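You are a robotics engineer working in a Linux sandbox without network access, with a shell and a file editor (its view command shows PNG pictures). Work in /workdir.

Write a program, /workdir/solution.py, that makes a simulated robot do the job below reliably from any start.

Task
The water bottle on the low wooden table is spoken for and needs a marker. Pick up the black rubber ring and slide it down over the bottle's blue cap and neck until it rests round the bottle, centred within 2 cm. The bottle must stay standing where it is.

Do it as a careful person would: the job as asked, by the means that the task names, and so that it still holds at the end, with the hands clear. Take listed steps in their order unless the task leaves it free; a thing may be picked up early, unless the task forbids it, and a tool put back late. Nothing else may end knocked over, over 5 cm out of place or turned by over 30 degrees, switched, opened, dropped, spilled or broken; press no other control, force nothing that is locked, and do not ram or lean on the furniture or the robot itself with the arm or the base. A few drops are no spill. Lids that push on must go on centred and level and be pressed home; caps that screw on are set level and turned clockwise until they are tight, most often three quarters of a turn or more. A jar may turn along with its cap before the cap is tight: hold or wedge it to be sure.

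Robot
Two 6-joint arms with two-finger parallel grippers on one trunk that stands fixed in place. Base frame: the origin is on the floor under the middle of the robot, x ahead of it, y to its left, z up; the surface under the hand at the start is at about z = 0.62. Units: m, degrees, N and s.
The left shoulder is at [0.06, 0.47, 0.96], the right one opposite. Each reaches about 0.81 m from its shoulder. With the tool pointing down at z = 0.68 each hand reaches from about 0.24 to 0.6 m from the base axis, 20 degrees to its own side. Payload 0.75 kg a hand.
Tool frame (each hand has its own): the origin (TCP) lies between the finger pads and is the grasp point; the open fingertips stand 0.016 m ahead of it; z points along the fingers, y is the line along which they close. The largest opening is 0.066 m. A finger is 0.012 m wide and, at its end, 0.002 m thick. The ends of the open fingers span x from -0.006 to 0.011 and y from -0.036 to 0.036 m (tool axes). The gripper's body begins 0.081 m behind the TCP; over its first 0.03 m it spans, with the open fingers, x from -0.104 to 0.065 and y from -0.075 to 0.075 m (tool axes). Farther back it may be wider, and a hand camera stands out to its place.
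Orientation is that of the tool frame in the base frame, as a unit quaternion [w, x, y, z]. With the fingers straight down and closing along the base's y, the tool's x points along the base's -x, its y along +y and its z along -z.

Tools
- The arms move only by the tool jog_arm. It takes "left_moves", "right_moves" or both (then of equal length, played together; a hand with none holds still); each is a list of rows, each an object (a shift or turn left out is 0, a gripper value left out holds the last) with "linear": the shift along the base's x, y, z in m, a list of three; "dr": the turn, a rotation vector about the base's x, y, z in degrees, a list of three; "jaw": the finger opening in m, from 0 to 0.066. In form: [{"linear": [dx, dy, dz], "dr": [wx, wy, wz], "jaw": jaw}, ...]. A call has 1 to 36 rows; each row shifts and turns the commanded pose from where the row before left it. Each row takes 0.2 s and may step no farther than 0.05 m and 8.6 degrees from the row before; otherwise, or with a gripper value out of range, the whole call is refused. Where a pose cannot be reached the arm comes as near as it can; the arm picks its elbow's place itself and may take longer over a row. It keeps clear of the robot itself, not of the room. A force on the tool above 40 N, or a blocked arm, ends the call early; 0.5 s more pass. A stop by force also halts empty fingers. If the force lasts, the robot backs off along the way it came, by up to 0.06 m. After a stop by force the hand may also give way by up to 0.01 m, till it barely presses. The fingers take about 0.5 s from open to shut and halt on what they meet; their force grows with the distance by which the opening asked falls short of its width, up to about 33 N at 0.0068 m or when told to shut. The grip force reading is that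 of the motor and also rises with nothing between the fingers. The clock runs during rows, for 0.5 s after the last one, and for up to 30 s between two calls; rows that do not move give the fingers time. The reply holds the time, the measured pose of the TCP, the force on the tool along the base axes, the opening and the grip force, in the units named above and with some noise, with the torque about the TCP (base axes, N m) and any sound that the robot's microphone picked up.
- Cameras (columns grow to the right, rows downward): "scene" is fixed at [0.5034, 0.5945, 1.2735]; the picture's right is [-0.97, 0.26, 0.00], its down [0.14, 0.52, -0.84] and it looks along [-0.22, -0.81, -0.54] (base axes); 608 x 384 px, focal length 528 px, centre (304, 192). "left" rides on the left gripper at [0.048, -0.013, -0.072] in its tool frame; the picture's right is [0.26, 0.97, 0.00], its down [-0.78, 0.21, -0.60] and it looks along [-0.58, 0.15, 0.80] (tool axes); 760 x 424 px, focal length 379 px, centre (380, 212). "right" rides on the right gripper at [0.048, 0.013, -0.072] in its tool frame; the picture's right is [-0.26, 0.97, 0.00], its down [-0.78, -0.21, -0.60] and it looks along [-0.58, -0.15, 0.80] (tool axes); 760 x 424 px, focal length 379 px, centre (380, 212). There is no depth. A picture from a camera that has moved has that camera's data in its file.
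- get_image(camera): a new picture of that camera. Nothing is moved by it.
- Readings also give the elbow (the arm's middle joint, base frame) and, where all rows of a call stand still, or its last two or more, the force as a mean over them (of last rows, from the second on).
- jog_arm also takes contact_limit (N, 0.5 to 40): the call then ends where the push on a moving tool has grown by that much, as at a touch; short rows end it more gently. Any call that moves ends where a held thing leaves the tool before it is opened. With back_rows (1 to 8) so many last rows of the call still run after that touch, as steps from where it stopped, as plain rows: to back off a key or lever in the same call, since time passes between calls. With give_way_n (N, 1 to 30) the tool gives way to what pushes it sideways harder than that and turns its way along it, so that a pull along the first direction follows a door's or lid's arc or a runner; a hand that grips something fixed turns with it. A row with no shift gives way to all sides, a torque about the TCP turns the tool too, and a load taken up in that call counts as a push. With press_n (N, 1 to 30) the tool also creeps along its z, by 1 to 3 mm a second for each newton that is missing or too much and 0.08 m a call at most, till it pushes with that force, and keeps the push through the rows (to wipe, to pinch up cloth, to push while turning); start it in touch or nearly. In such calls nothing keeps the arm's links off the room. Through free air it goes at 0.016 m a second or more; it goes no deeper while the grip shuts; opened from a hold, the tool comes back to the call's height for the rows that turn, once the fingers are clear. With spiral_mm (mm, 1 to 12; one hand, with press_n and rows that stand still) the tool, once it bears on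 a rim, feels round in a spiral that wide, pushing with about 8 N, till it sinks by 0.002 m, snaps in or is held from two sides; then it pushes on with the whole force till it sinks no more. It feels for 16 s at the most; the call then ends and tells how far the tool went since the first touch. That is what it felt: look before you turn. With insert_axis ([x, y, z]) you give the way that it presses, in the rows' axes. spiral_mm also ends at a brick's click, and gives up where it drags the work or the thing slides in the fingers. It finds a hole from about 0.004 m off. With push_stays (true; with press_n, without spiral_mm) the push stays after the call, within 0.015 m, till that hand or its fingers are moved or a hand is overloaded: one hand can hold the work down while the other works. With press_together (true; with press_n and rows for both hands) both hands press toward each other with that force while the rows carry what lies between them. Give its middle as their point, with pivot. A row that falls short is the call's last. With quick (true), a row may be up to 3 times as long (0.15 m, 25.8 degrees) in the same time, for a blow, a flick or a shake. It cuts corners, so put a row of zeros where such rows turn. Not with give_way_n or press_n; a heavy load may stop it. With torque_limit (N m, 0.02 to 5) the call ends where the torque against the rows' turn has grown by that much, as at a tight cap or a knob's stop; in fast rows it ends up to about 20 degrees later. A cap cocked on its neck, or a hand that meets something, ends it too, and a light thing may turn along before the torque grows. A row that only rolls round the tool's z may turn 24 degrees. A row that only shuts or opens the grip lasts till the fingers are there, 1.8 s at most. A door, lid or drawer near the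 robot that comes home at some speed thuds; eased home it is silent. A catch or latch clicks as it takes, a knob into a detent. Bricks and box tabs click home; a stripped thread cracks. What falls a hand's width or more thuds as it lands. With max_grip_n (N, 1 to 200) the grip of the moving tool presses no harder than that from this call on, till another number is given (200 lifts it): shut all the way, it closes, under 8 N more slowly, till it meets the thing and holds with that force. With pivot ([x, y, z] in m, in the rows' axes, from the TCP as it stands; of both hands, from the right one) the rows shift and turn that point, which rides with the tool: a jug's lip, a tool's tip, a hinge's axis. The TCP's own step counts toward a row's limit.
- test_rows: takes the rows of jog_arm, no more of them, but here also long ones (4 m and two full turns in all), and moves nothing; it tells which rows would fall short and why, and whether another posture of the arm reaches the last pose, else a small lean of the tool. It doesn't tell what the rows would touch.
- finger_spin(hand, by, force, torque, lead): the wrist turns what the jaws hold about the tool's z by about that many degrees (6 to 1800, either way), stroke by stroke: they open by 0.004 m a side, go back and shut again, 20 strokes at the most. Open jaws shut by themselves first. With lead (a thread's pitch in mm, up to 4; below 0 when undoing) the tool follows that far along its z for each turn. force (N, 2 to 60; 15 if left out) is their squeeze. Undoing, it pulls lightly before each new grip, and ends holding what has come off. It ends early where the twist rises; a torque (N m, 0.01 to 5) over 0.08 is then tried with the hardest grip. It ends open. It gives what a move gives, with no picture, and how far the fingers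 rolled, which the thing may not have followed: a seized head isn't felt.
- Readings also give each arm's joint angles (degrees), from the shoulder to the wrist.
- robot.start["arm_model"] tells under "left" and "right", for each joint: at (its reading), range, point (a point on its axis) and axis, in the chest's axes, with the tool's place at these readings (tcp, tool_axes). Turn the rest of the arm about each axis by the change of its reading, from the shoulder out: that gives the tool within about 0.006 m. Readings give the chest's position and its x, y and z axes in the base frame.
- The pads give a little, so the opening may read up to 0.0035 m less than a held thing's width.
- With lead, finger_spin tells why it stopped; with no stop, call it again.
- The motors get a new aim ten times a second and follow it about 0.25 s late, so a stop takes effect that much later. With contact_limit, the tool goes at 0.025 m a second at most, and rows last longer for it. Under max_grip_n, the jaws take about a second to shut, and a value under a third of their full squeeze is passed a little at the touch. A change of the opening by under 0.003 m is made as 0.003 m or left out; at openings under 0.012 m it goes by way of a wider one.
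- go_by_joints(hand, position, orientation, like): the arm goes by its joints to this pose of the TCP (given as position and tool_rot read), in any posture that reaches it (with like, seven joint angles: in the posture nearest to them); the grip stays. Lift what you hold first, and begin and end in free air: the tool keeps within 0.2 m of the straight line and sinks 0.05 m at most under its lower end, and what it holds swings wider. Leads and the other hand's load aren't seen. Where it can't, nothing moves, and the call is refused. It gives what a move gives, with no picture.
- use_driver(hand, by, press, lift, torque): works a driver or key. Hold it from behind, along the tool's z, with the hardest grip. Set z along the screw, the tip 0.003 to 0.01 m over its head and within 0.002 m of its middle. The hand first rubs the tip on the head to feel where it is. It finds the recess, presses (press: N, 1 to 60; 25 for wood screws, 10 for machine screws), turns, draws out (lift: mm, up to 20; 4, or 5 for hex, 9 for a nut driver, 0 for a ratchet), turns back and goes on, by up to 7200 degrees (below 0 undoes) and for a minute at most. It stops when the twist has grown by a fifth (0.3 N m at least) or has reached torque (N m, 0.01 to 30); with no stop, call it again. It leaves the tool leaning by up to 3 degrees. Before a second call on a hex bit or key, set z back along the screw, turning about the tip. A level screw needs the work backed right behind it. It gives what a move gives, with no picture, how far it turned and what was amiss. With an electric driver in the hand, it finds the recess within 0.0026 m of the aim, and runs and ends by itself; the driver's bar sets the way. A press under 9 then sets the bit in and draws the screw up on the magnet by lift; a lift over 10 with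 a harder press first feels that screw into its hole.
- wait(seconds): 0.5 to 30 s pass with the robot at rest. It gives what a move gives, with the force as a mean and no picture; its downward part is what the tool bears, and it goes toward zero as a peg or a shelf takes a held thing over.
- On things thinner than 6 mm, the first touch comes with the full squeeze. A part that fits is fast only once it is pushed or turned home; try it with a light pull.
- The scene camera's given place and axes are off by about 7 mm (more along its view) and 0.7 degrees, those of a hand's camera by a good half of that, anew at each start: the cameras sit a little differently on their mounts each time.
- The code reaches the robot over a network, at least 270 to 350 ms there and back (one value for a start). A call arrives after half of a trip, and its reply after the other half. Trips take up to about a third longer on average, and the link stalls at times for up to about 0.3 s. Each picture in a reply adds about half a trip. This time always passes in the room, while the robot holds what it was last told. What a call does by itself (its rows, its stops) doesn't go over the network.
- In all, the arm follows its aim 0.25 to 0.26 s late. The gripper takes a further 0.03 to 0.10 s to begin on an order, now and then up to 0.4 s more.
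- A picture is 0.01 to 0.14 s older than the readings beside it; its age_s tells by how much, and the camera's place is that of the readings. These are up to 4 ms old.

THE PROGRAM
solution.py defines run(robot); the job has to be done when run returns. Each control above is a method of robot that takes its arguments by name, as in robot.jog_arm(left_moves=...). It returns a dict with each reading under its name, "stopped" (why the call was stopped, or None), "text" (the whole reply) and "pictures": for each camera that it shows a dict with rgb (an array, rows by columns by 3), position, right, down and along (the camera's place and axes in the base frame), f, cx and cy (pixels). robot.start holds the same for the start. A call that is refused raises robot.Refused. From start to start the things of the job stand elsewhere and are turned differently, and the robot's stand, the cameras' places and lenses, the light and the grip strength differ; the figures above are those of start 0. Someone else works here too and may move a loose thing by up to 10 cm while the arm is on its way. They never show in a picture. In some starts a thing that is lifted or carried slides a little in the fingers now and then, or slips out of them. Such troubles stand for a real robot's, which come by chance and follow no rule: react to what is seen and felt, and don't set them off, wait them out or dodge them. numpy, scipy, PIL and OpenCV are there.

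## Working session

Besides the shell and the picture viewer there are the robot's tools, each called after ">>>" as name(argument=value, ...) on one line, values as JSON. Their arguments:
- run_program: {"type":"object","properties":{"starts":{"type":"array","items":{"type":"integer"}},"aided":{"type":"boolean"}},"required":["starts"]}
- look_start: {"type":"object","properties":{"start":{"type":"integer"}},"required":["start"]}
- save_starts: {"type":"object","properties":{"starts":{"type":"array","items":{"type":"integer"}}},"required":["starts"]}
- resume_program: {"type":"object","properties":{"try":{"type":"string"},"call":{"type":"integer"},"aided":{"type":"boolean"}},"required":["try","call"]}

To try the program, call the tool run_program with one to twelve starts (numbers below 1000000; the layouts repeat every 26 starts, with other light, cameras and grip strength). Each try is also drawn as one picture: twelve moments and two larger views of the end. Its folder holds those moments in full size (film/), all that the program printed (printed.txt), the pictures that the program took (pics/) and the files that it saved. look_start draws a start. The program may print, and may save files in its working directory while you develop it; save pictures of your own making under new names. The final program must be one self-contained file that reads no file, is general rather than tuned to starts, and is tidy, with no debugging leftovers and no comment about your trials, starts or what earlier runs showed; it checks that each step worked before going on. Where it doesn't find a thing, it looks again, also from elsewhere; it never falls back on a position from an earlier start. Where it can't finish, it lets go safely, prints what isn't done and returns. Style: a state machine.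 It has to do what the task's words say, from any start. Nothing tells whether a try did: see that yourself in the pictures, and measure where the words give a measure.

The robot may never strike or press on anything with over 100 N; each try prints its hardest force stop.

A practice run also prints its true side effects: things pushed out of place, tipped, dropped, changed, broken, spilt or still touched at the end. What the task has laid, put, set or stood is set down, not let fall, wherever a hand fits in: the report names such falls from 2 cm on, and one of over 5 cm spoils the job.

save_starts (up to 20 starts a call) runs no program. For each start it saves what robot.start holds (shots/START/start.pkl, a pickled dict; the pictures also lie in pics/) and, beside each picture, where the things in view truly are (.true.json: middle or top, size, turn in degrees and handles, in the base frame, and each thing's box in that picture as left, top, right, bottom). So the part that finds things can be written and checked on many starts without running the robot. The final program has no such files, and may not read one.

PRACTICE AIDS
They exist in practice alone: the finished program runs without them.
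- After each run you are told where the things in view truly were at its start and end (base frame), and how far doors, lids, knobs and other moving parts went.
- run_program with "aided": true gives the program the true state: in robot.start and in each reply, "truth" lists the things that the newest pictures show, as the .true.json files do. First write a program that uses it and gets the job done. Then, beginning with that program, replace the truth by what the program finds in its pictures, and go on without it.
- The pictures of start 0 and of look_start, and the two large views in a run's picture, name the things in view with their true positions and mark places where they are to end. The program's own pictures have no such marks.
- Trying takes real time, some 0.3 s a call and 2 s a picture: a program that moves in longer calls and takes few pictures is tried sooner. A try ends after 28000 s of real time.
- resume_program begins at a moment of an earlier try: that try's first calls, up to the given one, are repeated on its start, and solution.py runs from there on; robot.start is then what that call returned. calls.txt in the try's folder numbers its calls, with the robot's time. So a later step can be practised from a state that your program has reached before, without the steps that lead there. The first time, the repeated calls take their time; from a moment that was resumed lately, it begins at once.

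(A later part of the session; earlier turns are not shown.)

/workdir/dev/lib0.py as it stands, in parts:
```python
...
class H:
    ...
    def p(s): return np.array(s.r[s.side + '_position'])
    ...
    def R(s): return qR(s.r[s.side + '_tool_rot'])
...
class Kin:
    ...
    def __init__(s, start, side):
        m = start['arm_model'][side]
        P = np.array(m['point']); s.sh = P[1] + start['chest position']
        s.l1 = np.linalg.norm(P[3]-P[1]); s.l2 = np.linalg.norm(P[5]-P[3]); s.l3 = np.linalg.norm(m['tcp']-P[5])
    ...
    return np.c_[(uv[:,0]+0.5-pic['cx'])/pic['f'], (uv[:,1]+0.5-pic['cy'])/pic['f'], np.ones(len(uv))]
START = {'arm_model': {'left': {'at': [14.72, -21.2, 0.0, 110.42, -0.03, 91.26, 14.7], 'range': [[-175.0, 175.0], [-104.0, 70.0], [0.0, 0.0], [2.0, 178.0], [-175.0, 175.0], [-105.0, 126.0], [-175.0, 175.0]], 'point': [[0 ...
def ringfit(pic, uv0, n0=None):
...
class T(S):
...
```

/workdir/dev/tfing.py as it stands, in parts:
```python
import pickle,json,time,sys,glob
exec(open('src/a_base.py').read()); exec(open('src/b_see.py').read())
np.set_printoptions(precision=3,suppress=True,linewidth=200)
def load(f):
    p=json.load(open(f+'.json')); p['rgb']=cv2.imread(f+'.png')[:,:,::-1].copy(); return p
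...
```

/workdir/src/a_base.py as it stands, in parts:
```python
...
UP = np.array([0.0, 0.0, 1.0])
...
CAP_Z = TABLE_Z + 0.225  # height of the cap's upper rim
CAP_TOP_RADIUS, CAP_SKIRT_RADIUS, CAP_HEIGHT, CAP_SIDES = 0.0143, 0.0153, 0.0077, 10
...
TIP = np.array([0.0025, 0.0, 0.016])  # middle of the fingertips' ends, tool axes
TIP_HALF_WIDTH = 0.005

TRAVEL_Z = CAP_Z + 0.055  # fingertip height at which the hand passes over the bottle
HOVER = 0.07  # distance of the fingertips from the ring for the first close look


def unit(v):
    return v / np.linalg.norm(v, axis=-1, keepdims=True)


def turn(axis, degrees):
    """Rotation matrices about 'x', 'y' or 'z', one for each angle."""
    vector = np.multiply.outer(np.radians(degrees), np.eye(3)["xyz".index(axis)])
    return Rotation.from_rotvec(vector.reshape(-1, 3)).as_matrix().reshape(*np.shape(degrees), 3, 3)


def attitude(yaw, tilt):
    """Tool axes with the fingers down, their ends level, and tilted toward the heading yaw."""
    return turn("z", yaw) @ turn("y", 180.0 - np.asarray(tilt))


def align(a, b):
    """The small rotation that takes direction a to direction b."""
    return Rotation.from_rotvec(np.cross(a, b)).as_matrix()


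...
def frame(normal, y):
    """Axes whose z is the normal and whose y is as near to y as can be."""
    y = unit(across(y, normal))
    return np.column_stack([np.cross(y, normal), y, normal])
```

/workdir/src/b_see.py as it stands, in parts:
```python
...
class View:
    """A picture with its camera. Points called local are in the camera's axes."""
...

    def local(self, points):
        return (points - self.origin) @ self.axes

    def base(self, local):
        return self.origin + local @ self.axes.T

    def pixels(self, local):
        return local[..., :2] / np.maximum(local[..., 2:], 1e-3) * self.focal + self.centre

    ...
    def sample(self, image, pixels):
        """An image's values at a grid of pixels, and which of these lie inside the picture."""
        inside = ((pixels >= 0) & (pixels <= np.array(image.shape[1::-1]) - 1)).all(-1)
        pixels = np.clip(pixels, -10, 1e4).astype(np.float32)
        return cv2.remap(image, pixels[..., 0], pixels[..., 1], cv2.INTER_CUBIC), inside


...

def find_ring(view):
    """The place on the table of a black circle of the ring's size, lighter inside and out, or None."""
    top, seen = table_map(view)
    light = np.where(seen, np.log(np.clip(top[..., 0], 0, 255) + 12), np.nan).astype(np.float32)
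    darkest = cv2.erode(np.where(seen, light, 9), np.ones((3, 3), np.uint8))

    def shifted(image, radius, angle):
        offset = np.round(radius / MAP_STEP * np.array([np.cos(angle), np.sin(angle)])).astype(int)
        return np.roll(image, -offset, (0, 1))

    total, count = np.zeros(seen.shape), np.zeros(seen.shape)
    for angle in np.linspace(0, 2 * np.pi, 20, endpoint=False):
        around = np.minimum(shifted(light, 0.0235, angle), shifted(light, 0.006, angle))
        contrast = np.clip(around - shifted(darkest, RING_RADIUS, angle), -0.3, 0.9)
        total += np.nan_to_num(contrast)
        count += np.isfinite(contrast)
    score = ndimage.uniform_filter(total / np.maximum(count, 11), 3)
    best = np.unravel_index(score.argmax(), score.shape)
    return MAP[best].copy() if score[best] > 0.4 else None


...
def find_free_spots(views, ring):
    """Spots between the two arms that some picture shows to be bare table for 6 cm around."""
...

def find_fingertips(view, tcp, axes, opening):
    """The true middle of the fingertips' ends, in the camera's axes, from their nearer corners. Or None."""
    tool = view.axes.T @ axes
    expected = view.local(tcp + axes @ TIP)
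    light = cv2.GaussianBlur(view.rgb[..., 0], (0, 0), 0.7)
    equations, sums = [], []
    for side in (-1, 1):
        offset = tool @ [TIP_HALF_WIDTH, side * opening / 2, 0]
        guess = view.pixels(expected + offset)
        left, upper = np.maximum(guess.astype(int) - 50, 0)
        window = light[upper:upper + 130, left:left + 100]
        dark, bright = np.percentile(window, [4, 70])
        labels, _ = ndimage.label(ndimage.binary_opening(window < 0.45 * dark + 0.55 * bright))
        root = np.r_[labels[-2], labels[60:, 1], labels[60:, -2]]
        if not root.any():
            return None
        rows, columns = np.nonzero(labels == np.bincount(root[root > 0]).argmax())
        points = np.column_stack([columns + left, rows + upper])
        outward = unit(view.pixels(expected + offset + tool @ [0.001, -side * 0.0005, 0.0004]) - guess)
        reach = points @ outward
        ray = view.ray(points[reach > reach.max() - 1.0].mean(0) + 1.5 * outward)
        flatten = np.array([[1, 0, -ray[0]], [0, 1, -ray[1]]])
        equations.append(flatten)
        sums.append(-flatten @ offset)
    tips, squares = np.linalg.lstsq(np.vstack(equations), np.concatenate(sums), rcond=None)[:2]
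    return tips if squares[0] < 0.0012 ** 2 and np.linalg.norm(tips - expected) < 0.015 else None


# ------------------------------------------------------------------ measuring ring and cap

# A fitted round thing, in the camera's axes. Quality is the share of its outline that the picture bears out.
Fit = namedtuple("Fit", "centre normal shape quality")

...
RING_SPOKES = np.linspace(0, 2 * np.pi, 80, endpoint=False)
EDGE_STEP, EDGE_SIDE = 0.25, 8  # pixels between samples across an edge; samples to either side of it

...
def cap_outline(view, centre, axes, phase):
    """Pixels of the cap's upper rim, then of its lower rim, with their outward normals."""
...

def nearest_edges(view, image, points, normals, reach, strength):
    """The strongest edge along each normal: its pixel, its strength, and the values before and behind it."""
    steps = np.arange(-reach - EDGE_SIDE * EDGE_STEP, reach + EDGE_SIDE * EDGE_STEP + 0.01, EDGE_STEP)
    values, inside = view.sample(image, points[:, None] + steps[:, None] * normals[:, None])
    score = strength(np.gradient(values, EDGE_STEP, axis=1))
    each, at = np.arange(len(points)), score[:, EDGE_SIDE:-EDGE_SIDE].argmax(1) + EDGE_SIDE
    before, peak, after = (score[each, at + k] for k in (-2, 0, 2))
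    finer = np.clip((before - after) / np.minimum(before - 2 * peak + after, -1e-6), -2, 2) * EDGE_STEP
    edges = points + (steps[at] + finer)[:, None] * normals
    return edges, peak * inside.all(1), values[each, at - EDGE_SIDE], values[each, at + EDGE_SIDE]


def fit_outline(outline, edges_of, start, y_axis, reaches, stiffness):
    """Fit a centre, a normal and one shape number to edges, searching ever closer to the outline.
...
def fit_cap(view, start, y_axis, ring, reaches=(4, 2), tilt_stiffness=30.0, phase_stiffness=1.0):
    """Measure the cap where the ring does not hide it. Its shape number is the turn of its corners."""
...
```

View /workdir/dev/m.png

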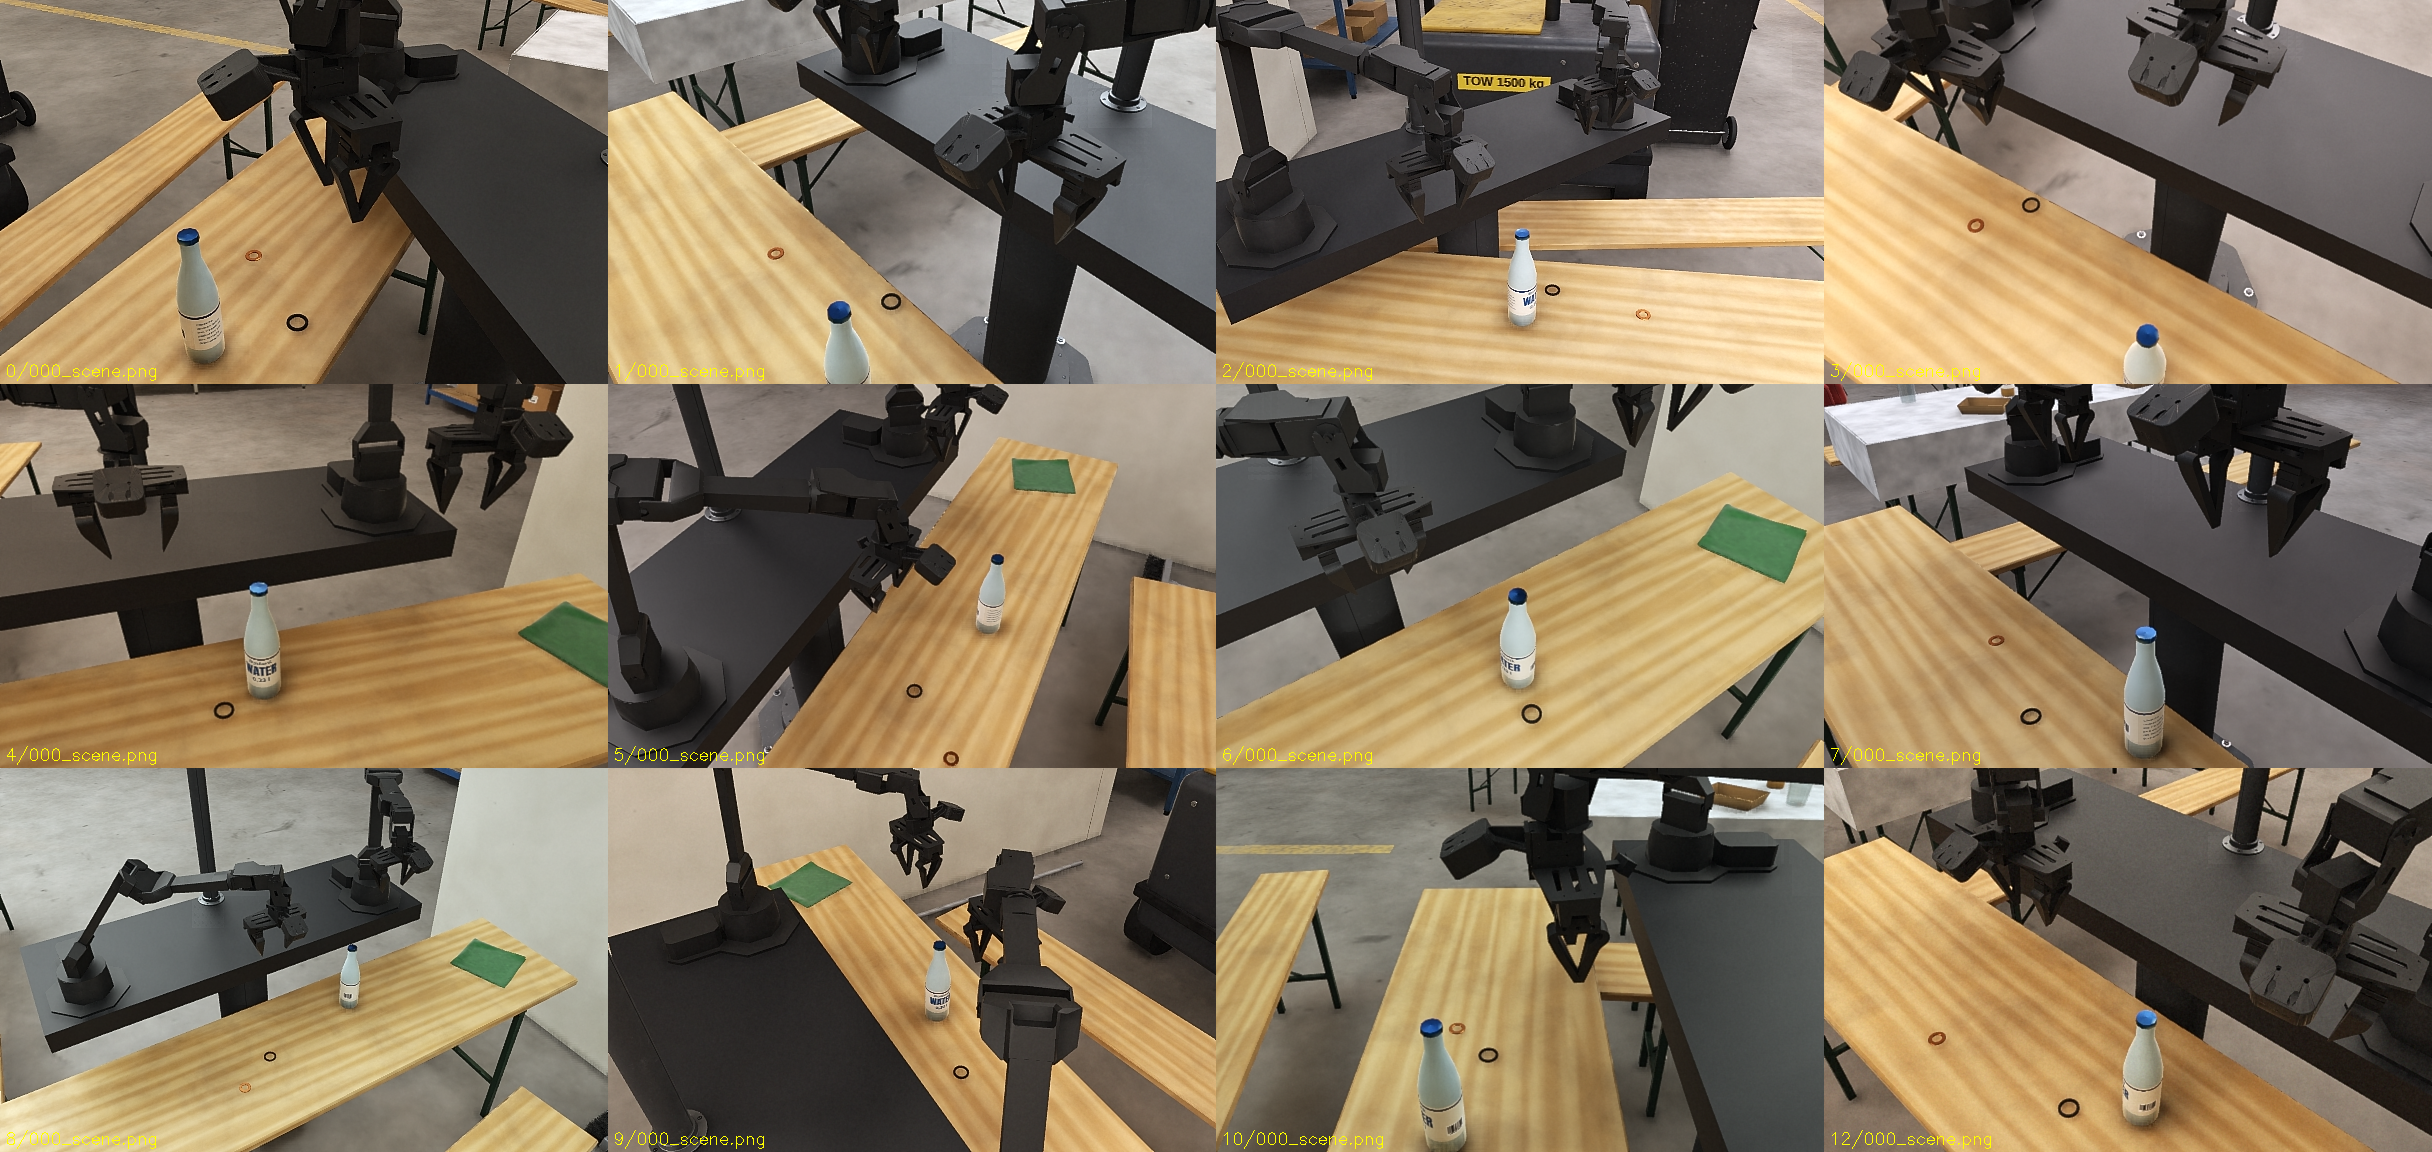

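```bash
cd /workdir && cp -r src dev/src_ctx2 && python3 - <<'EOF'
import re
a=open('src/a_base.py').read()
a=a.replace("""HOVER = 0.07  # distance of the fingertips from the ring for the first close look
""","""HOVER = np.array([0.015, 0.0, -0.06])  # from a thing to the fingertips at the first close look, tool axes
""")
a=a.replace("""TIP_HALF_WIDTH = 0.005
""","""TIP_HALF_WIDTH = 0.005
TIP_CLEARANCE = 0.0003  # over the table, as the fingers close
""")
a=a.replace('''def align(a, b):
    """The small rotation that takes direction a to direction b."""
    return Rotation.from_rotvec(np.cross(a, b)).as_matrix()
''','''def angle_between(a, b):
    return np.degrees(np.arccos(np.clip(a @ b, -1, 1)))


def align(a, b):
    """The smallest rotation that takes direction a to direction b."""
    return Rotation.align_vectors(b, a)[0].as_matrix()


def rotation_vector(start, end):
    """The turn from one set of axes to another."""
    return Rotation.from_matrix(end @ start.T).as_rotvec(degrees=True)
''')
open('src/a_base.py','w').write(a)

b=open('src/b_see.py').read()
b=b.replace('''    def local(self, points):''','''    def turn_about(self, pivot, rotation):
        self.origin = pivot + rotation @ (self.origin - pivot)
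        self.axes = rotation @ self.axes

    def local(self, points):''')
b=b.replace("def find_ring(view):","def find_ring(view, least_score=0.72):").replace("score[best] > 0.4 else","score[best] > least_score else")
i=b.index("def find_fingertips"); j=b.index("# ------------------------------------------------------------------ measuring")
b=b[:i]+b[j:]
b=b.replace("measuring ring and cap","measuring ring, cap and fingertips")
b=b.replace("# A fitted round thing, in the camera's axes. Quality is the share of its outline that the picture bears out.\nFit = namedtuple(\"Fit\", \"centre normal shape quality\")",
"# A fitted thing, in the camera's axes. Quality is the share of its outline that the picture bears out.\nFit = namedtuple(\"Fit\", \"centre normal shape quality\", defaults=(0.0, 0.0))")
b=b.replace("EDGE_STEP, EDGE_SIDE =","""FINGER_EDGES = np.array([[(0.0099, 0.0127, -0.025), (0.005, 0.0016, 0)], [(0.005, 0, 0), (-0.005, 0, 0)],
                         [(-0.005, 0, 0), (-0.0138, 0.0023, -0.025)]])  # from the middle of a finger's end
EDGE_STEP, EDGE_SIDE =""")
b=b.replace('''def nearest_edges(''','''def finger_outline(view, centre, axes, opening):
    """Pixels of the edges of both fingers near their ends, with their outward normals."""
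    points, normals = [], []
    for side in (-1, 1):
        for start, end in view.pixels(centre + ((FINGER_EDGES + [0, opening / 2, 0]) * [1, side, 1]) @ axes.T):
            points.append(np.linspace(start, end, 16)[2:-2])
            normals.append(np.tile(side * unit((end - start)[::-1] * [-1, 1]), (12, 1)))
    return np.concatenate(points), np.concatenate(normals)


def grid(*steps):
    return np.stack(np.meshgrid(*steps), -1).reshape(-1, len(steps))


def best_centre(view, image, centre, points, normals, shifts):
    """Of an outline's shifted centres, the one at which the image rises most from inside to outside."""
    centres = centre + shifts
    scales = (centre[2] / centres[:, 2])[:, None, None]
    moved = view.pixels(centres)[:, None] + scales * (points - view.pixels(centre))
    (outer, seen), (inner, _) = (view.sample(image, moved + k * normals) for k in (3, -3))
    return centres[(np.clip(outer - inner, -0.2, 0.5) * seen).sum(1).argmax()]


def nearest_edges(''')
b=b.rstrip()+'''


def locate_cap(view, expected, y_axis, ring):
    """Search for the cap around the place where it is expected, and measure it."""
    red, _, blue = np.moveaxis(cv2.GaussianBlur(view.rgb, (0, 0), 1.5), -1, 0)
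    not_blue = -np.clip((blue - red) / (blue + red + 40), 0, 1)
    centre, normal, steps = view.local(expected), view.axes.T @ UP, np.linspace(-0.04, 0.04, 55)
    points, normals = (part[:6 * CAP_SIDES] for part in cap_outline(view, centre, frame(normal, y_axis), 0))
    centre = best_centre(view, not_blue, centre, points, normals, grid(steps, steps, [-0.012, 0, 0.012]) @ view.axes)
    fits = [fit_cap(view, Fit(centre, normal, phase), y_axis, ring, (6, 4, 2))
            for phase in np.arange(3) * 2 * np.pi / (3 * CAP_SIDES)]
    return max(fits, key=lambda fit: fit.quality)


def locate_fingertips(view, expected, axes, opening):
    """Search for the middle of the open fingertips' ends, and measure it."""
    image = cv2.GaussianBlur(view.rgb.max(2), (0, 0), 0.6)
    centre, axes, steps = view.local(expected), view.axes.T @ axes, np.linspace(-0.012, 0.012, 21)
    centre = best_centre(view, np.log(image + 10), centre, *finger_outline(view, centre, axes, opening),
                         grid(steps, steps, steps))

    def edges_of(points, normals, reach):
        edges, peak = nearest_edges(view, image, points, normals, reach, lambda slope: slope)[:2]
        return edges, peak > 6

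    return fit_outline(lambda *pose: finger_outline(view, *pose), edges_of, Fit(centre, axes[:, 2], opening),
                       axes[:, 1], (5, 2), (60.0, 1e6, 30.0))
'''
open('src/b_see.py','w').write(b)
EOF
cat > src/c_plan.py <<'EOF'


# ------------------------------------------------------------------ kinematics and planning

class Linkage:
    """An arm's kinematics. Joints: pan, shoulder, elbow (0 is straight), roll, pitch, twist."""

    FLANGE = np.array([[0.0, 0.0, 1.0], [0.0, 1.0, 0.0], [-1.0, 0.0, 0.0]])
    READINGS = [0, 1, 3, 4, 5, 6]

    def __init__(self, start, side):
        model = start["arm_model"][side]
        points = np.array(model["point"])
        shoulder, elbow, wrist = points[1], points[3], points[5]
        self.shoulder = shoulder + start["chest position"]
        self.upper = np.linalg.norm(elbow - shoulder)
        self.fore = np.linalg.norm(wrist - elbow)
        self.hand = np.linalg.norm(model["tcp"] - wrist)
        self.outward = 1 if side == "left" else -1
        self.signs = np.array([-1, 1, 1, -1, 1, -1]) if side == "left" else np.ones(6)
        self.sag = np.eye(3)  # from the hand as read to the true hand, for an arm that points ahead
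        now = self.joints(model["tcp"] + np.array(start["chest position"]), np.transpose(model["tool_axes"]))
        crank = now[1] - model["at"][1]
        self.zero = np.array([0, crank, -crank, 0, 0, 0])
        limits = np.array(model["range"])[self.READINGS] + self.zero[:, None]
        self.low = np.maximum(limits[:, 0] + 0.1, [-120, -60, 14, -120, 11, -170])
        self.high = np.minimum(limits[:, 1] - 0.1, [120, 120, 150, 120, 122, 170])

    def from_readings(self, angles):
        return np.array(angles)[self.READINGS] * self.signs + self.zero

    def bearing(self, point):
        """The heading from the shoulder to a point."""
        return np.degrees(np.arctan2(point[..., 1] - self.shoulder[1], point[..., 0] - self.shoulder[0]))

    def sag_at(self, tcp):
        """The rotation from the hand as read to the true hand."""
        bearing = self.bearing(tcp)
        return turn("z", bearing) @ self.sag @ turn("z", -bearing)

    def pose_as_read(self, q):
        forearm = turn("z", q[0]) @ turn("y", q[1] + q[2] - 90)
        axes = forearm @ turn("x", q[3]) @ turn("y", q[4]) @ turn("x", q[5]) @ self.FLANGE
        return self.elbow(q) + self.fore * forearm[:, 0] + self.hand * axes[:, 2], axes

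    def pose(self, q):
        """Position and true axes of the tool."""
        tcp, axes = self.pose_as_read(q)
        return tcp, self.sag_at(tcp) @ axes

    def elbow(self, q):
        pan, lean = np.radians(q[..., 0]), np.radians(q[..., 1])
        way = np.stack([np.cos(pan) * np.sin(lean), np.sin(pan) * np.sin(lean), np.cos(lean)], -1)
        return self.shoulder + self.upper * way

    def joints(self, tcp, axes):
        """Joint angles for one or many tool poses; the elbow is straight where they are out of reach."""
        axes = np.swapaxes(self.sag_at(tcp), -1, -2) @ axes
        x, y, z = np.moveaxis(tcp - self.hand * axes[..., 2] - self.shoulder, -1, 0)
        cosine = (x * x + y * y + z * z - self.upper ** 2 - self.fore ** 2) / (2 * self.upper * self.fore)
        bend = np.arccos(np.clip(cosine, -1, 1))
        lean = np.arctan2(np.hypot(x, y), z) - np.arctan2(
            self.fore * np.sin(bend), self.upper + self.fore * np.cos(bend))
        pan, lean, bend = np.degrees([np.arctan2(y, x), lean, bend])
        m = turn("y", 90 - lean - bend) @ turn("z", -pan) @ axes @ self.FLANGE.T
        wrist = np.degrees([np.arctan2(m[..., 1, 0], -m[..., 2, 0]), np.arccos(np.clip(m[..., 0, 0], -1, 1)),
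                            np.arctan2(m[..., 0, 1], m[..., 0, 2])])
        return np.stack([pan, lean, bend, *wrist], -1)

    def margin(self, q):
        """How far the joint that is nearest to the end of its range is from it."""
        return np.minimum(q - self.low, self.high - q).min(-1)


# Balls that cover the left hand (tool x, y, z, radius), the forearm (share of its length, radius)
# and the bottle (depth under the cap's rim, radius).
HAND_BALLS = np.array(
    [(0.055, -0.015, -0.080, 0.015), (-0.080, 0, -0.108, 0.034), (-0.045, 0, -0.120, 0.025),
     (0, 0, -0.085, 0.033), (0, 0, -0.120, 0.038), (0, 0, -0.160, 0.043), (0, 0, -0.200, 0.040)]
    + [(x, side * y, z, r) for side in (-1, 1) for x, y, z, r in
       [(0, 0.030, -0.005, 0.016), (0.014, 0.045, -0.045, 0.020), (-0.014, 0.045, -0.045, 0.020),
        (0, 0.032, -0.085, 0.030), (0.008, 0.062, -0.085, 0.022), (-0.008, 0.062, -0.085, 0.022)]])
FOREARM_BALLS = np.array([(0.12, 0.036), (0.25, 0.036), (0.38, 0.036), (0.52, 0.030), (0.68, 0.026)])
BOTTLE_BALLS = np.array([(0.010, 0.018), (0.030, 0.018), (0.050, 0.021), (0.070, 0.026), (0.090, 0.030),
                         (0.115, 0.031), (0.140, 0.031), (0.165, 0.031), (0.190, 0.031), (0.215, 0.031)])
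PLATE_FRONT, PLATE_Z = 0.18, (0.78, 0.84)  # the robot's mounting plate

TILTS = np.arange(-40.0, 41.0, 2.5)
SWINGS = np.arange(-150.0, 151.0, 15.0)  # headings of the tool, counted from the arm's bearing
STANDOFFS = np.array([0.0, 0.05, 0.10])  # how far from the bottle the way down begins
RELAY_COST = 4.5
IMPOSSIBLE = 1000.0

Approach = namedtuple("Approach", "cost yaw tilt top")
Plan = namedtuple("Plan", "cost side pick spot put")


def pose_margins(linkage, tips, axes, cap):
    """For many poses: the joints' margin and the arm's distances from the bottle and from the plate."""
    tcp = tips - axes @ TIP
    q = linkage.joints(tcp, axes)
    wrist = (tcp - linkage.hand * axes[..., 2])[..., None, :]
    hand = tcp[..., None, :] + (HAND_BALLS[:, :3] * [1, linkage.outward, 1]) @ np.swapaxes(axes, -1, -2)
    balls = np.concatenate([hand, wrist + FOREARM_BALLS[:, :1] * (linkage.elbow(q)[..., None, :] - wrist)], -2)
    radii = np.r_[HAND_BALLS[:, 3], FOREARM_BALLS[:, 1]]
    x, y, z = np.moveaxis(balls, -1, 0)
    aside = (x - cap[0]) ** 2 + (y - cap[1]) ** 2
    bottle = np.min([np.sqrt(aside + (z - CAP_Z + depth) ** 2) - r for depth, r in BOTTLE_BALLS], 0)
    plate = np.hypot(np.maximum(x - PLATE_FRONT, 0), z - np.clip(z, *PLATE_Z))
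    return linkage.margin(q), (bottle - radii).min(-1), (plate - radii).min(-1)


def shortfall(value, least, wanted):
    """A cost that is 0 from the wanted value on, 1 at the least value and forbidding below that."""
    return np.clip((wanted - value) / (wanted - least), 0, None) ** 2 + IMPOSSIBLE * (value < least)


def table_approaches(linkage, spot, cap, swings=SWINGS, tilts=TILTS):
    """For each tilt, the best way down to a spot on the table."""
    yaws = linkage.bearing(spot) + swings
    axes = attitude(*np.meshgrid(yaws, tilts))[:, :, None, None]
    hover = spot + axes @ HOVER
    top = hover + STANDOFFS[:, None, None] * unit((spot - cap) * [1, 1, 0])
    top[..., 2] = TRAVEL_Z
    low = spot + np.array([[0.0], [0.5]]) * (hover - spot)
    high = hover + np.linspace(0, 1, 6)[:, None] * (top - hover)
    joint, bottle, plate = (np.minimum(a.min(-1), b.min(-1)) for a, b in zip(
        pose_margins(linkage, low, axes, cap), pose_margins(linkage, high, axes, cap)))
    cost = (3 * shortfall(joint, 1.0, 5.0) + 14 * shortfall(bottle, 0.0, 0.05) + 3 * shortfall(plate, 0.02, 0.05)
            + (tilts[:, None, None] / 25) ** 2 + (tilts[:, None, None] / 32) ** 8
            + (swings[:, None] / 100) ** 2 + 4 * STANDOFFS)
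    best = [np.unravel_index(c.argmin(), c.shape) for c in cost]
    return [Approach(cost[i, j, k], yaws[j], tilts[i], top[i, j, k, 0]) for i, (j, k) in enumerate(best)]


def cap_approaches(linkage, cap, tilts=TILTS):
    """For each tilt, the best heading with which to come down on the cap."""
    yaws = linkage.bearing(cap) + SWINGS
    axes = attitude(*np.meshgrid(yaws, tilts))[:, :, None]
    ends = cap + np.array([[0.0], [1.0]]) * (axes @ HOVER)
    ends[..., 1, 2] = TRAVEL_Z
    joint, _, plate = (m.min(-1) for m in pose_margins(linkage, ends, axes, cap))
    cost = (2 * shortfall(joint, 3.0, 12.0) + 3 * shortfall(plate, 0.02, 0.05)
            + (np.maximum(tilts, 0)[:, None] / 12) ** 2 + (SWINGS / 100) ** 2)
    return [Approach(cost[i, j], yaws[j], tilts[i], ends[i, j, 1]) for i, j in enumerate(cost.argmin(1))]


def best_pair(picks, puts):
    """The ring stays level only if it is put down with the tilt that it was picked up with."""
    return min(((a.cost + b.cost, a, b) for a, b in zip(picks, puts)), key=lambda option: option[0])


def make_plan(linkages, ring, cap, free_spots):
    """The easiest next move: to the cap, or first to a free spot from which the cap is easier. Or None."""
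    picks = {side: table_approaches(linkage, ring, cap) for side, linkage in linkages.items()}
    puts = {side: cap_approaches(linkage, cap) for side, linkage in linkages.items()}
    plans = []
    for side in linkages:
        cost, pick, put = best_pair(picks[side], puts[side])
        plans.append(Plan(cost, side, pick, None, put))
    easiest_pick = min(pick.cost for side in linkages for pick in picks[side])
    if min(plan.cost for plan in plans) > easiest_pick + RELAY_COST:
        for spot in sorted(free_spots, key=lambda spot: np.linalg.norm(spot - ring))[::1 + len(free_spots) // 60]:
            ways = {side: table_approaches(linkage, spot, cap, SWINGS[8:13:2]) for side, linkage in linkages.items()}
            onward = min(best_pair(ways[side], puts[side])[0] for side in linkages)
            for side in linkages:
                cost, pick, put = best_pair(picks[side], ways[side])
                cost += onward - min(put.cost / 2, 1) + RELAY_COST + np.linalg.norm(spot - ring)
                plans.append(Plan(cost, side, pick, spot, put))
    plan = min(plans, key=lambda plan: plan.cost)
    return plan if plan.cost < IMPOSSIBLE else None
EOF
cat > src/d_arm.py <<'EOF'


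# ------------------------------------------------------------------ moving an arm

class Setback(Exception):
    """A step did not work; the job goes back and tries again."""


class Arm:
    """An arm with its hand camera.

    Friction and weight hold each joint short of its aim, by one amount when it turns backward and by
    another when it turns forward. The aim leads the joint by that much, and the leads are learned.
    """

    LEADS = np.array([[-0.17, -1.8, -1.2, -0.3, 0.3, -0.3], [0.17, 0.55, -0.45, 0.3, 0.7, 0.3]])
    DEADBAND = np.array([0.03, 0.04, 0.05, 0.15, 0.12, 0.3])
    STILL = {"linear": [0.0, 0.0, 0.0]}

    def __init__(self, robot, side):
        self.robot, self.side = robot, side
        self.linkage = Linkage(robot.start, side)
        self.leads = self.LEADS.copy()
        self.tips = TIP  # tool axes, as the hand camera sees them
        self.read(robot.start)
        self.aim = self.q

    def read(self, reply):
        """Take the joint angles, refined by the finer reading of the position."""
        q = self.linkage.from_readings(reply[self.side + "_joint angles"])
        slopes = self.slopes(q, np.zeros(3))
        miss = reply[self.side + "_position"] - self.linkage.pose(q)[0]
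        self.q = q + slopes.T @ np.linalg.solve(slopes @ slopes.T + 1e-6 * np.eye(3), miss)
        self.opening = reply[self.side + "_opening"]

    def slopes(self, q, point):
        """How far a point of the tool moves for a degree of each joint."""
        places = [tcp + axes @ point for tcp, axes in map(self.linkage.pose, q + 0.01 * np.eye(7, 6))]
        return (np.array(places[:6]) - places[6]).T / 0.01

    @property
    def axes(self):
        return self.linkage.pose(self.q)[1]

    def place(self, point):
        """Where a point that is given in the tool's axes is."""
        tcp, axes = self.linkage.pose(self.q)
        return tcp + axes @ point

    def in_tool(self, place):
        tcp, axes = self.linkage.pose(self.q)
        return (place - tcp) @ axes

    def look(self):
        view = View(self.robot.get_image(camera=self.side)["pictures"][self.side])
        tcp = self.linkage.pose(self.q)[0]
        view.turn_about(tcp, self.linkage.sag_at(tcp))
        return view

    def learn_sag(self, view, upright):
        """Correct the hand's attitude, and the view, by a direction in the picture that is truly upright."""
        tcp = self.linkage.pose(self.q)[0]
        if angle_between(view.axes @ upright, UP) < 10:
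            change, bearing = align(view.axes @ upright, UP), self.linkage.bearing(tcp)
            self.linkage.sag = turn("z", -bearing) @ change @ turn("z", bearing) @ self.linkage.sag
            view.turn_about(tcp, change)

    def jog(self, rows):
        for first in range(0, len(rows), 36):
            reply = self.robot.jog_arm(**{self.side + "_moves": rows[first:first + 36]})
            self.read(reply)
            if reply["stopped"]:
                self.aim = self.q
                raise Setback(f"the {self.side} arm was stopped: {reply['stopped']}")

    def set_jaw(self, opening):
        self.jog([{"jaw": opening}] + [self.STILL] * 4)

    def follow(self, path, learn=True):
        """Lead the joints along a list of angles."""
        start = reached = self.q
        way, rows = np.zeros(6), []
        for q in np.clip(path, self.linkage.low, self.linkage.high):
            turns = np.abs(q - reached) > self.DEADBAND
            way, reached = np.where(turns, np.sign(q - reached), way), np.where(turns, q, reached)
            aim = np.where(way != 0, q + np.where(way > 0, self.leads[1], self.leads[0]), self.aim)
            aim = np.clip(aim, self.linkage.low, self.linkage.high)
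            (tcp, axes), (next_tcp, next_axes) = map(self.linkage.pose_as_read, (self.aim, aim))
            shift, twist = next_tcp - tcp, rotation_vector(axes, next_axes)
            parts = 1 + int(max(np.linalg.norm(shift) / 0.045, np.linalg.norm(twist) / 8))
            rows += [{"linear": (shift / parts).tolist(), "dr": (twist / parts).tolist()}] * parts
            self.aim = aim
        self.jog(rows + [self.STILL])
        if np.linalg.norm(self.linkage.pose(reached)[0] - self.linkage.pose(self.q)[0]) > 0.035:
            self.aim = self.q
            raise Setback(f"the {self.side} arm fell short")
        if learn:
            own, other = 0.7, 0.4 * (np.abs(reached - start) > 3)
            shares = [np.where(way == sign, own, other * np.abs(way)) for sign in (-1, 1)]
            self.leads += np.clip(q - self.q, -1, 1) * shares

    def move(self, point, goal, axes, step=0.03):
        """Take a point of the tool to a goal in a straight line, while the tool turns to the given axes."""
        start, start_axes = self.place(point), self.axes
        end = self.linkage.joints(goal - axes @ point, axes)
        swing = (end[0] - end[5]) - (self.q[0] - self.q[5])
        rest = rotation_vector(turn("z", swing) @ start_axes, axes)
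        count = 2 + int(1.5 * max(np.linalg.norm(goal - start) / step, (abs(swing) + np.linalg.norm(rest)) / 7))
        shares = 0.5 - 0.5 * np.cos(np.linspace(0, np.pi, count + 1)[1:, None])
        all_axes = (Rotation.from_rotvec(shares * rest, degrees=True).as_matrix()
                    @ turn("z", shares[:, 0] * swing) @ start_axes)
        self.follow(self.linkage.joints(start + shares * (goal - start) - all_axes @ point, all_axes))

    def nudge(self, point, goal, axes, learn=True):
        """A short, exact move. It leaves the wrist's joints at rest while the attitude is good enough."""
        q = self.q.copy()
        q[:3] += np.linalg.solve(self.slopes(q, point)[:, :3], goal - self.place(point))
        if np.linalg.norm(rotation_vector(self.linkage.pose(q)[1], axes)) < 2 and np.abs(q - self.q).max() < 3:
            self.follow([q], learn)
        else:
            self.move(point, goal, axes, step=0.015)

    def park(self):
        """Stand high up at the arm's own side, out of the other arm's way and of the scene camera's view."""
        goal = np.array([0.31, 0.44 * self.linkage.outward, 1.0])
        if np.linalg.norm(self.place(TIP) - goal) > 0.03:
            self.move(TIP, goal, attitude(0, 0), step=0.04)
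EOF
cat > dev/tplan.py <<'EOF'
import pickle,json,time
exec(open('src/a_base.py').read()); exec(open('src/b_see.py').read()); exec(open('src/c_plan.py').read())
np.set_printoptions(precision=3,suppress=True,linewidth=200)
for s in range(26):
    st=pickle.load(open(f'shots/{s}/start.pkl','rb'))
    th={t['name']:np.array(t['centre']) for t in json.load(open(f'shots/{s}/pics/000_scene.true.json'))['things']}
    r,b=th['rubber sealing ring'],th['water bottle']; b[2]=CAP_Z
    L={k:Linkage(st,k) for k in ('left','right')}
    spots=find_free_spots([View(st['pictures']['scene'])],r)
    t=time.time(); p=make_plan(L,r,b,spots); t=time.time()-t
    if p is None: print(s,None); continue
    l=L[p.side]; ax=attitude(p.pick.yaw,p.pick.tilt); hov=r+ax@HOVER
    m=pose_margins(l,np.array([r,hov]+[hov+f*(p.pick.top-hov) for f in (.25,.5,.75,1)]),ax,b)
    print(f'{s:2d} {t:.1f}s cost {p.cost:.1f} {p.side:5s} pick c{p.pick.cost:.1f} swing {p.pick.yaw-l.bearing(r):.0f} tilt {p.pick.tilt} off {np.linalg.norm((p.pick.top-hov)[:2]):.2f} jm {m[0].min():.1f} clr',(m[1]*1000).round(),f'plate {m[2].min():.2f} put c{p.put.cost:.1f} swing {p.put.yaw-l.bearing(b if p.spot is None else p.spot):.0f}',p.spot,r[:2],b[:2])
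    for c in ('left','right'):
        v=View(st['pictures'][c]); q=st[c+'_tool_rot']; R=Rotation.from_quat([*q[1:],q[0]]).as_matrix(); p=np.array(st[c+'_position'])
        f=locate_fingertips(v,p+R@TIP,R,st[c+'_opening']); print('      tips',(R.T@(v.base(f.centre)-p)-TIP)*1000,round(f.quality,2),end='')
    print()
EOF
python3 dev/tplan.py
```

```text
 0 0.1s cost 2.6 left  pick c0.4 swing 0 tilt 15.0 off 0.00 jm 7.2 clr [ 59.  83.  89.  97. 114. 136.] plate 0.07 put c2.3 swing 0 None [0.362 0.   ] [0.513 0.015]
      tips [-5.613 -3.244  3.166] 1.0      tips [ 7.273 -3.294 -2.286] 1.0
 1 0.2s cost 5.3 left  pick c1.8 swing 0 tilt 22.5 off 0.00 jm 2.8 clr [ 89.  98. 110. 117. 138. 161.] plate 0.06 put c3.5 swing 0 None [ 0.355 -0.058] [0.524 0.057]
      tips [ 1.904 -0.177 -0.516] 0.99      tips [-1.964  2.428  5.249] 1.0
 2 0.1s cost 4.4 left  pick c2.6 swing 120 tilt -25.0 off 0.00 jm 5.7 clr [ 48.  63.  68.  76.  83. 107.] plate 0.11 put c1.8 swing -135 None [0.339 0.007] [ 0.361 -0.1  ]
      tips [ 0.083 -1.544 -4.329] 1.0      tips [ 4.593  1.828 -1.321] 1.0
 3 0.4s cost 8.6 right pick c3.3 swing 75 tilt 22.5 off 0.00 jm 6.4 clr [321. 345. 349. 358. 365. 379.] plate 0.03 put c1.0 swing 30 [0.33  0.009 0.622] [ 0.256 -0.238] [0.446 0.127]
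      tips [ 3.682 -6.605  0.559] 1.0      tips [ 5.407  3.227 -1.755] 1.0
 4 0.1s cost 2.6 left  pick c2.6 swing 15 tilt -17.5 off 0.00 jm 4.9 clr [31. 37. 42. 51. 59. 88.] plate 0.09 put c0.0 swing 0 None [0.312 0.096] [0.281 0.175]
      tips [ 4.65  -1.362 -1.738] 1.0      tips [-0.608 -3.067 -0.013] 1.0
 5 0.4s cost 5.2 right pick c0.0 swing 0 tilt 0.0 off 0.00 jm 13.6 clr [132. 151. 158. 171. 196. 229.] plate 0.12 put c0.1 swing -30 [ 0.309 -0.012  0.622] [ 0.381 -0.137] [0.462 0.117]
      tips [ 0.224 -0.607  0.593] 1.0      tips [-0.517 -2.364  6.756] 1.0
 6 0.1s cost 10.7 left  pick c10.7 swing 45 tilt -5.0 off 0.00 jm 2.7 clr [11.  9. 18. 24. 41. 75.] plate 0.20 put c0.0 swing 0 None [0.474 0.153] [0.397 0.176]
      tips [ 3.173  2.214 -2.993] 0.97      tips [0.087 2.362 7.799] 1.0
 7 0.1s cost 2.0 left  pick c0.9 swing 0 tilt 12.5 off 0.00 jm 3.3 clr [ 46.  61.  71.  79. 107. 148.] plate 0.13 put c1.1 swing 0 None [0.418 0.02 ] [0.319 0.191]
      tips [-1.532  0.122 -0.598] 1.0      tips [6.786 4.997 1.609] 1.0
 8 0.5s cost 5.7 right pick c0.6 swing 30 tilt 17.5 off 0.00 jm 8.2 clr [231. 267. 275. 287. 307. 334.] plate 0.08 put c1.1 swing 0 [0.33  0.051 0.622] [ 0.347 -0.076] [0.273 0.249]
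      tips [0.05  3.727 5.18 ] 1.0      tips [ 5.682  1.847 -1.139] 1.0
 9 0.1s cost 0.5 left  pick c0.1 swing 0 tilt 7.5 off 0.00 jm 4.8 clr [ 81.  66.  76.  88. 107. 140.] plate 0.07 put c0.4 swing 0 None [0.35  0.002] [0.4   0.184]
      tips [-0.578 -1.659  0.217] 0.99      tips [ 0.61   1.495 -0.98 ] 1.0
10 0.4s cost 5.5 right pick c0.2 swing 0 tilt 10.0 off 0.00 jm 10.1 clr [ 75. 103. 110. 130. 162. 181.] plate 0.17 put c0.2 swing 0 [0.351 0.009 0.622] [ 0.446 -0.115] [0.498 0.064]
      tips [ 4.185 -5.135 -2.435] 1.0      tips [ 8.452  3.306 -8.292] 1.0
11 0.1s cost 0.4 left  pick c0.2 swing 0 tilt 5.0 off 0.00 jm 4.1 clr [289. 294. 303. 310. 323. 338.] plate 0.07 put c0.2 swing 0 None [0.346 0.005] [0.42 0.41]
      tips [1.836 1.635 4.878] 1.0      tips [-3.902  3.807  1.149] 1.0
12 0.1s cost 1.3 left  pick c1.3 swing 30 tilt -5.0 off 0.00 jm 4.1 clr [36. 37. 44. 51. 72. 98.] plate 0.15 put c0.0 swing 0 None [0.4   0.089] [0.324 0.18 ]
      tips [ 4.084 -0.134 -0.197] 1.0      tips [-4.621  0.999  9.153] 1.0
13 0.1s cost 0.0 right pick c0.0 swing 0 tilt 0.0 off 0.00 jm 6.9 clr [ 92.  96. 105. 116. 139. 163.] plate 0.19 put c0.0 swing 0 None [ 0.466 -0.159] [ 0.332 -0.001]
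      tips [ 4.194  2.036 -1.776] 1.0      tips [ 4.099 -4.037  1.238] 1.0
14 0.1s cost 1.5 left  pick c0.5 swing -30 tilt 12.5 off 0.00 jm 4.5 clr [116. 100. 110. 119. 140. 168.] plate 0.05 put c1.1 swing 0 None [ 0.307 -0.035] [0.496 0.101]
      tips [ 3.111  0.047 -4.758] 0.99      tips [-1.188  0.195  4.46 ] 1.0
15 0.5s cost 6.7 right pick c1.4 swing 0 tilt 25.0 off 0.00 jm 3.8 clr [271. 297. 300. 309. 317. 332.] plate 0.16 put c1.2 swing 0 [0.351 0.051 0.622] [ 0.495 -0.051] [0.393 0.293]
      tips [ 5.264  2.081 -0.076] 0.86      tips [0.905 0.199 3.621] 1.0
16 0.4s cost 5.0 right pick c0.0 swing 0 tilt 5.0 off 0.00 jm 16.0 clr [150. 170. 177. 191. 215. 240.] plate 0.14 put c0.2 swing 30 [0.309 0.009 0.622] [ 0.408 -0.172] [0.457 0.088]
      tips [ 4.627 -0.035 -6.562] 0.99      tips [ 1.418 -2.947  1.054] 1.0
17 0.5s cost 5.2 right pick c2.8 swing -90 tilt -30.0 off 0.00 jm 6.5 clr [130. 141. 146. 154. 166. 182.] plate 0.20 put c2.3 swing 150 None [ 0.402 -0.145] [0.505 0.045]
      tips [ 1.581 -1.266  2.319] 1.0      tips [ 3.335  4.088 -3.011] 1.0
18 0.1s cost 1.3 left  pick c0.6 swing 0 tilt 10.0 off 0.00 jm 3.5 clr [129. 130. 141. 148. 171. 195.] plate 0.10 put c0.7 swing 0 None [0.384 0.006] [0.557 0.182]
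      tips [ 4.331  0.506 -3.572] 1.0      tips [ 4.215  1.398 -0.648] 0.99
19 0.1s cost 4.6 right pick c1.7 swing 0 tilt 20.0 off 0.00 jm 2.7 clr [ 62.  86.  93. 100. 117. 138.] plate 0.13 put c2.9 swing 0 None [ 0.439 -0.006] [0.343 0.124]
      tips [ 4.535 -3.245 -1.403] 0.92      tips [-0.382  2.722 -4.25 ] 1.0
20 0.1s cost 0.9 left  pick c0.8 swing -60 tilt 5.0 off 0.00 jm 8.8 clr [130. 114. 124. 133. 146. 173.] plate 0.04 put c0.2 swing 0 None [0.288 0.015] [0.499 0.095]
      tips [ 2.373 -2.708 -6.327] 1.0      tips [ 2.44  -2.962 -1.084] 1.0
21 0.1s cost 6.0 right pick c5.5 swing 120 tilt -25.0 off 0.00 jm 4.7 clr [30. 47. 50. 60. 67. 93.] plate 0.04 put c0.6 swing -75 None [ 0.387 -0.031] [ 0.448 -0.099]
      tips [-0.513 -0.237  6.737] 1.0      tips [-2.723 -1.583  4.862] 0.88
22 0.1s cost 4.0 left  pick c2.1 swing -120 tilt -17.5 off 0.00 jm 7.4 clr [45. 50. 57. 63. 74. 99.] plate 0.05 put c1.9 swing 135 None [0.38  0.047] [0.474 0.005]
      tips [ 2.65  -1.821 -2.106] 0.99      tips [ 2.902  4.668 -0.663] 1.0
23 0.1s cost 0.0 left  pick c0.0 swing 0 tilt 0.0 off 0.00 jm 8.8 clr [148. 156. 166. 174. 186. 208.] plate 0.10 put c0.0 swing 0 None [0.365 0.075] [0.303 0.319]
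      tips [ 4.202 -0.892 -1.503] 1.0      tips [-5.942 -7.553 11.055] 1.0
24 0.4s cost 4.8 right pick c0.0 swing 0 tilt 5.0 off 0.00 jm 11.6 clr [318. 339. 348. 356. 371. 392.] plate 0.09 put c0.2 swing 30 [0.309 0.009 0.622] [ 0.36  -0.075] [0.411 0.364]
      tips [ 4.817 -5.34  -3.886] 0.99      tips [ 0.385 -1.296 -3.856] 1.0
25 0.1s cost 5.9 right pick c2.3 swing 0 tilt 22.5 off 0.00 jm 2.2 clr [274. 275. 281. 290. 302. 322.] plate 0.20 put c3.6 swing 0 None [ 0.569 -0.138] [0.301 0.151]
      tips [ 2.919 -6.84  -4.219] 0.99      tips [2.357 3.175 5.471] 1.0
```

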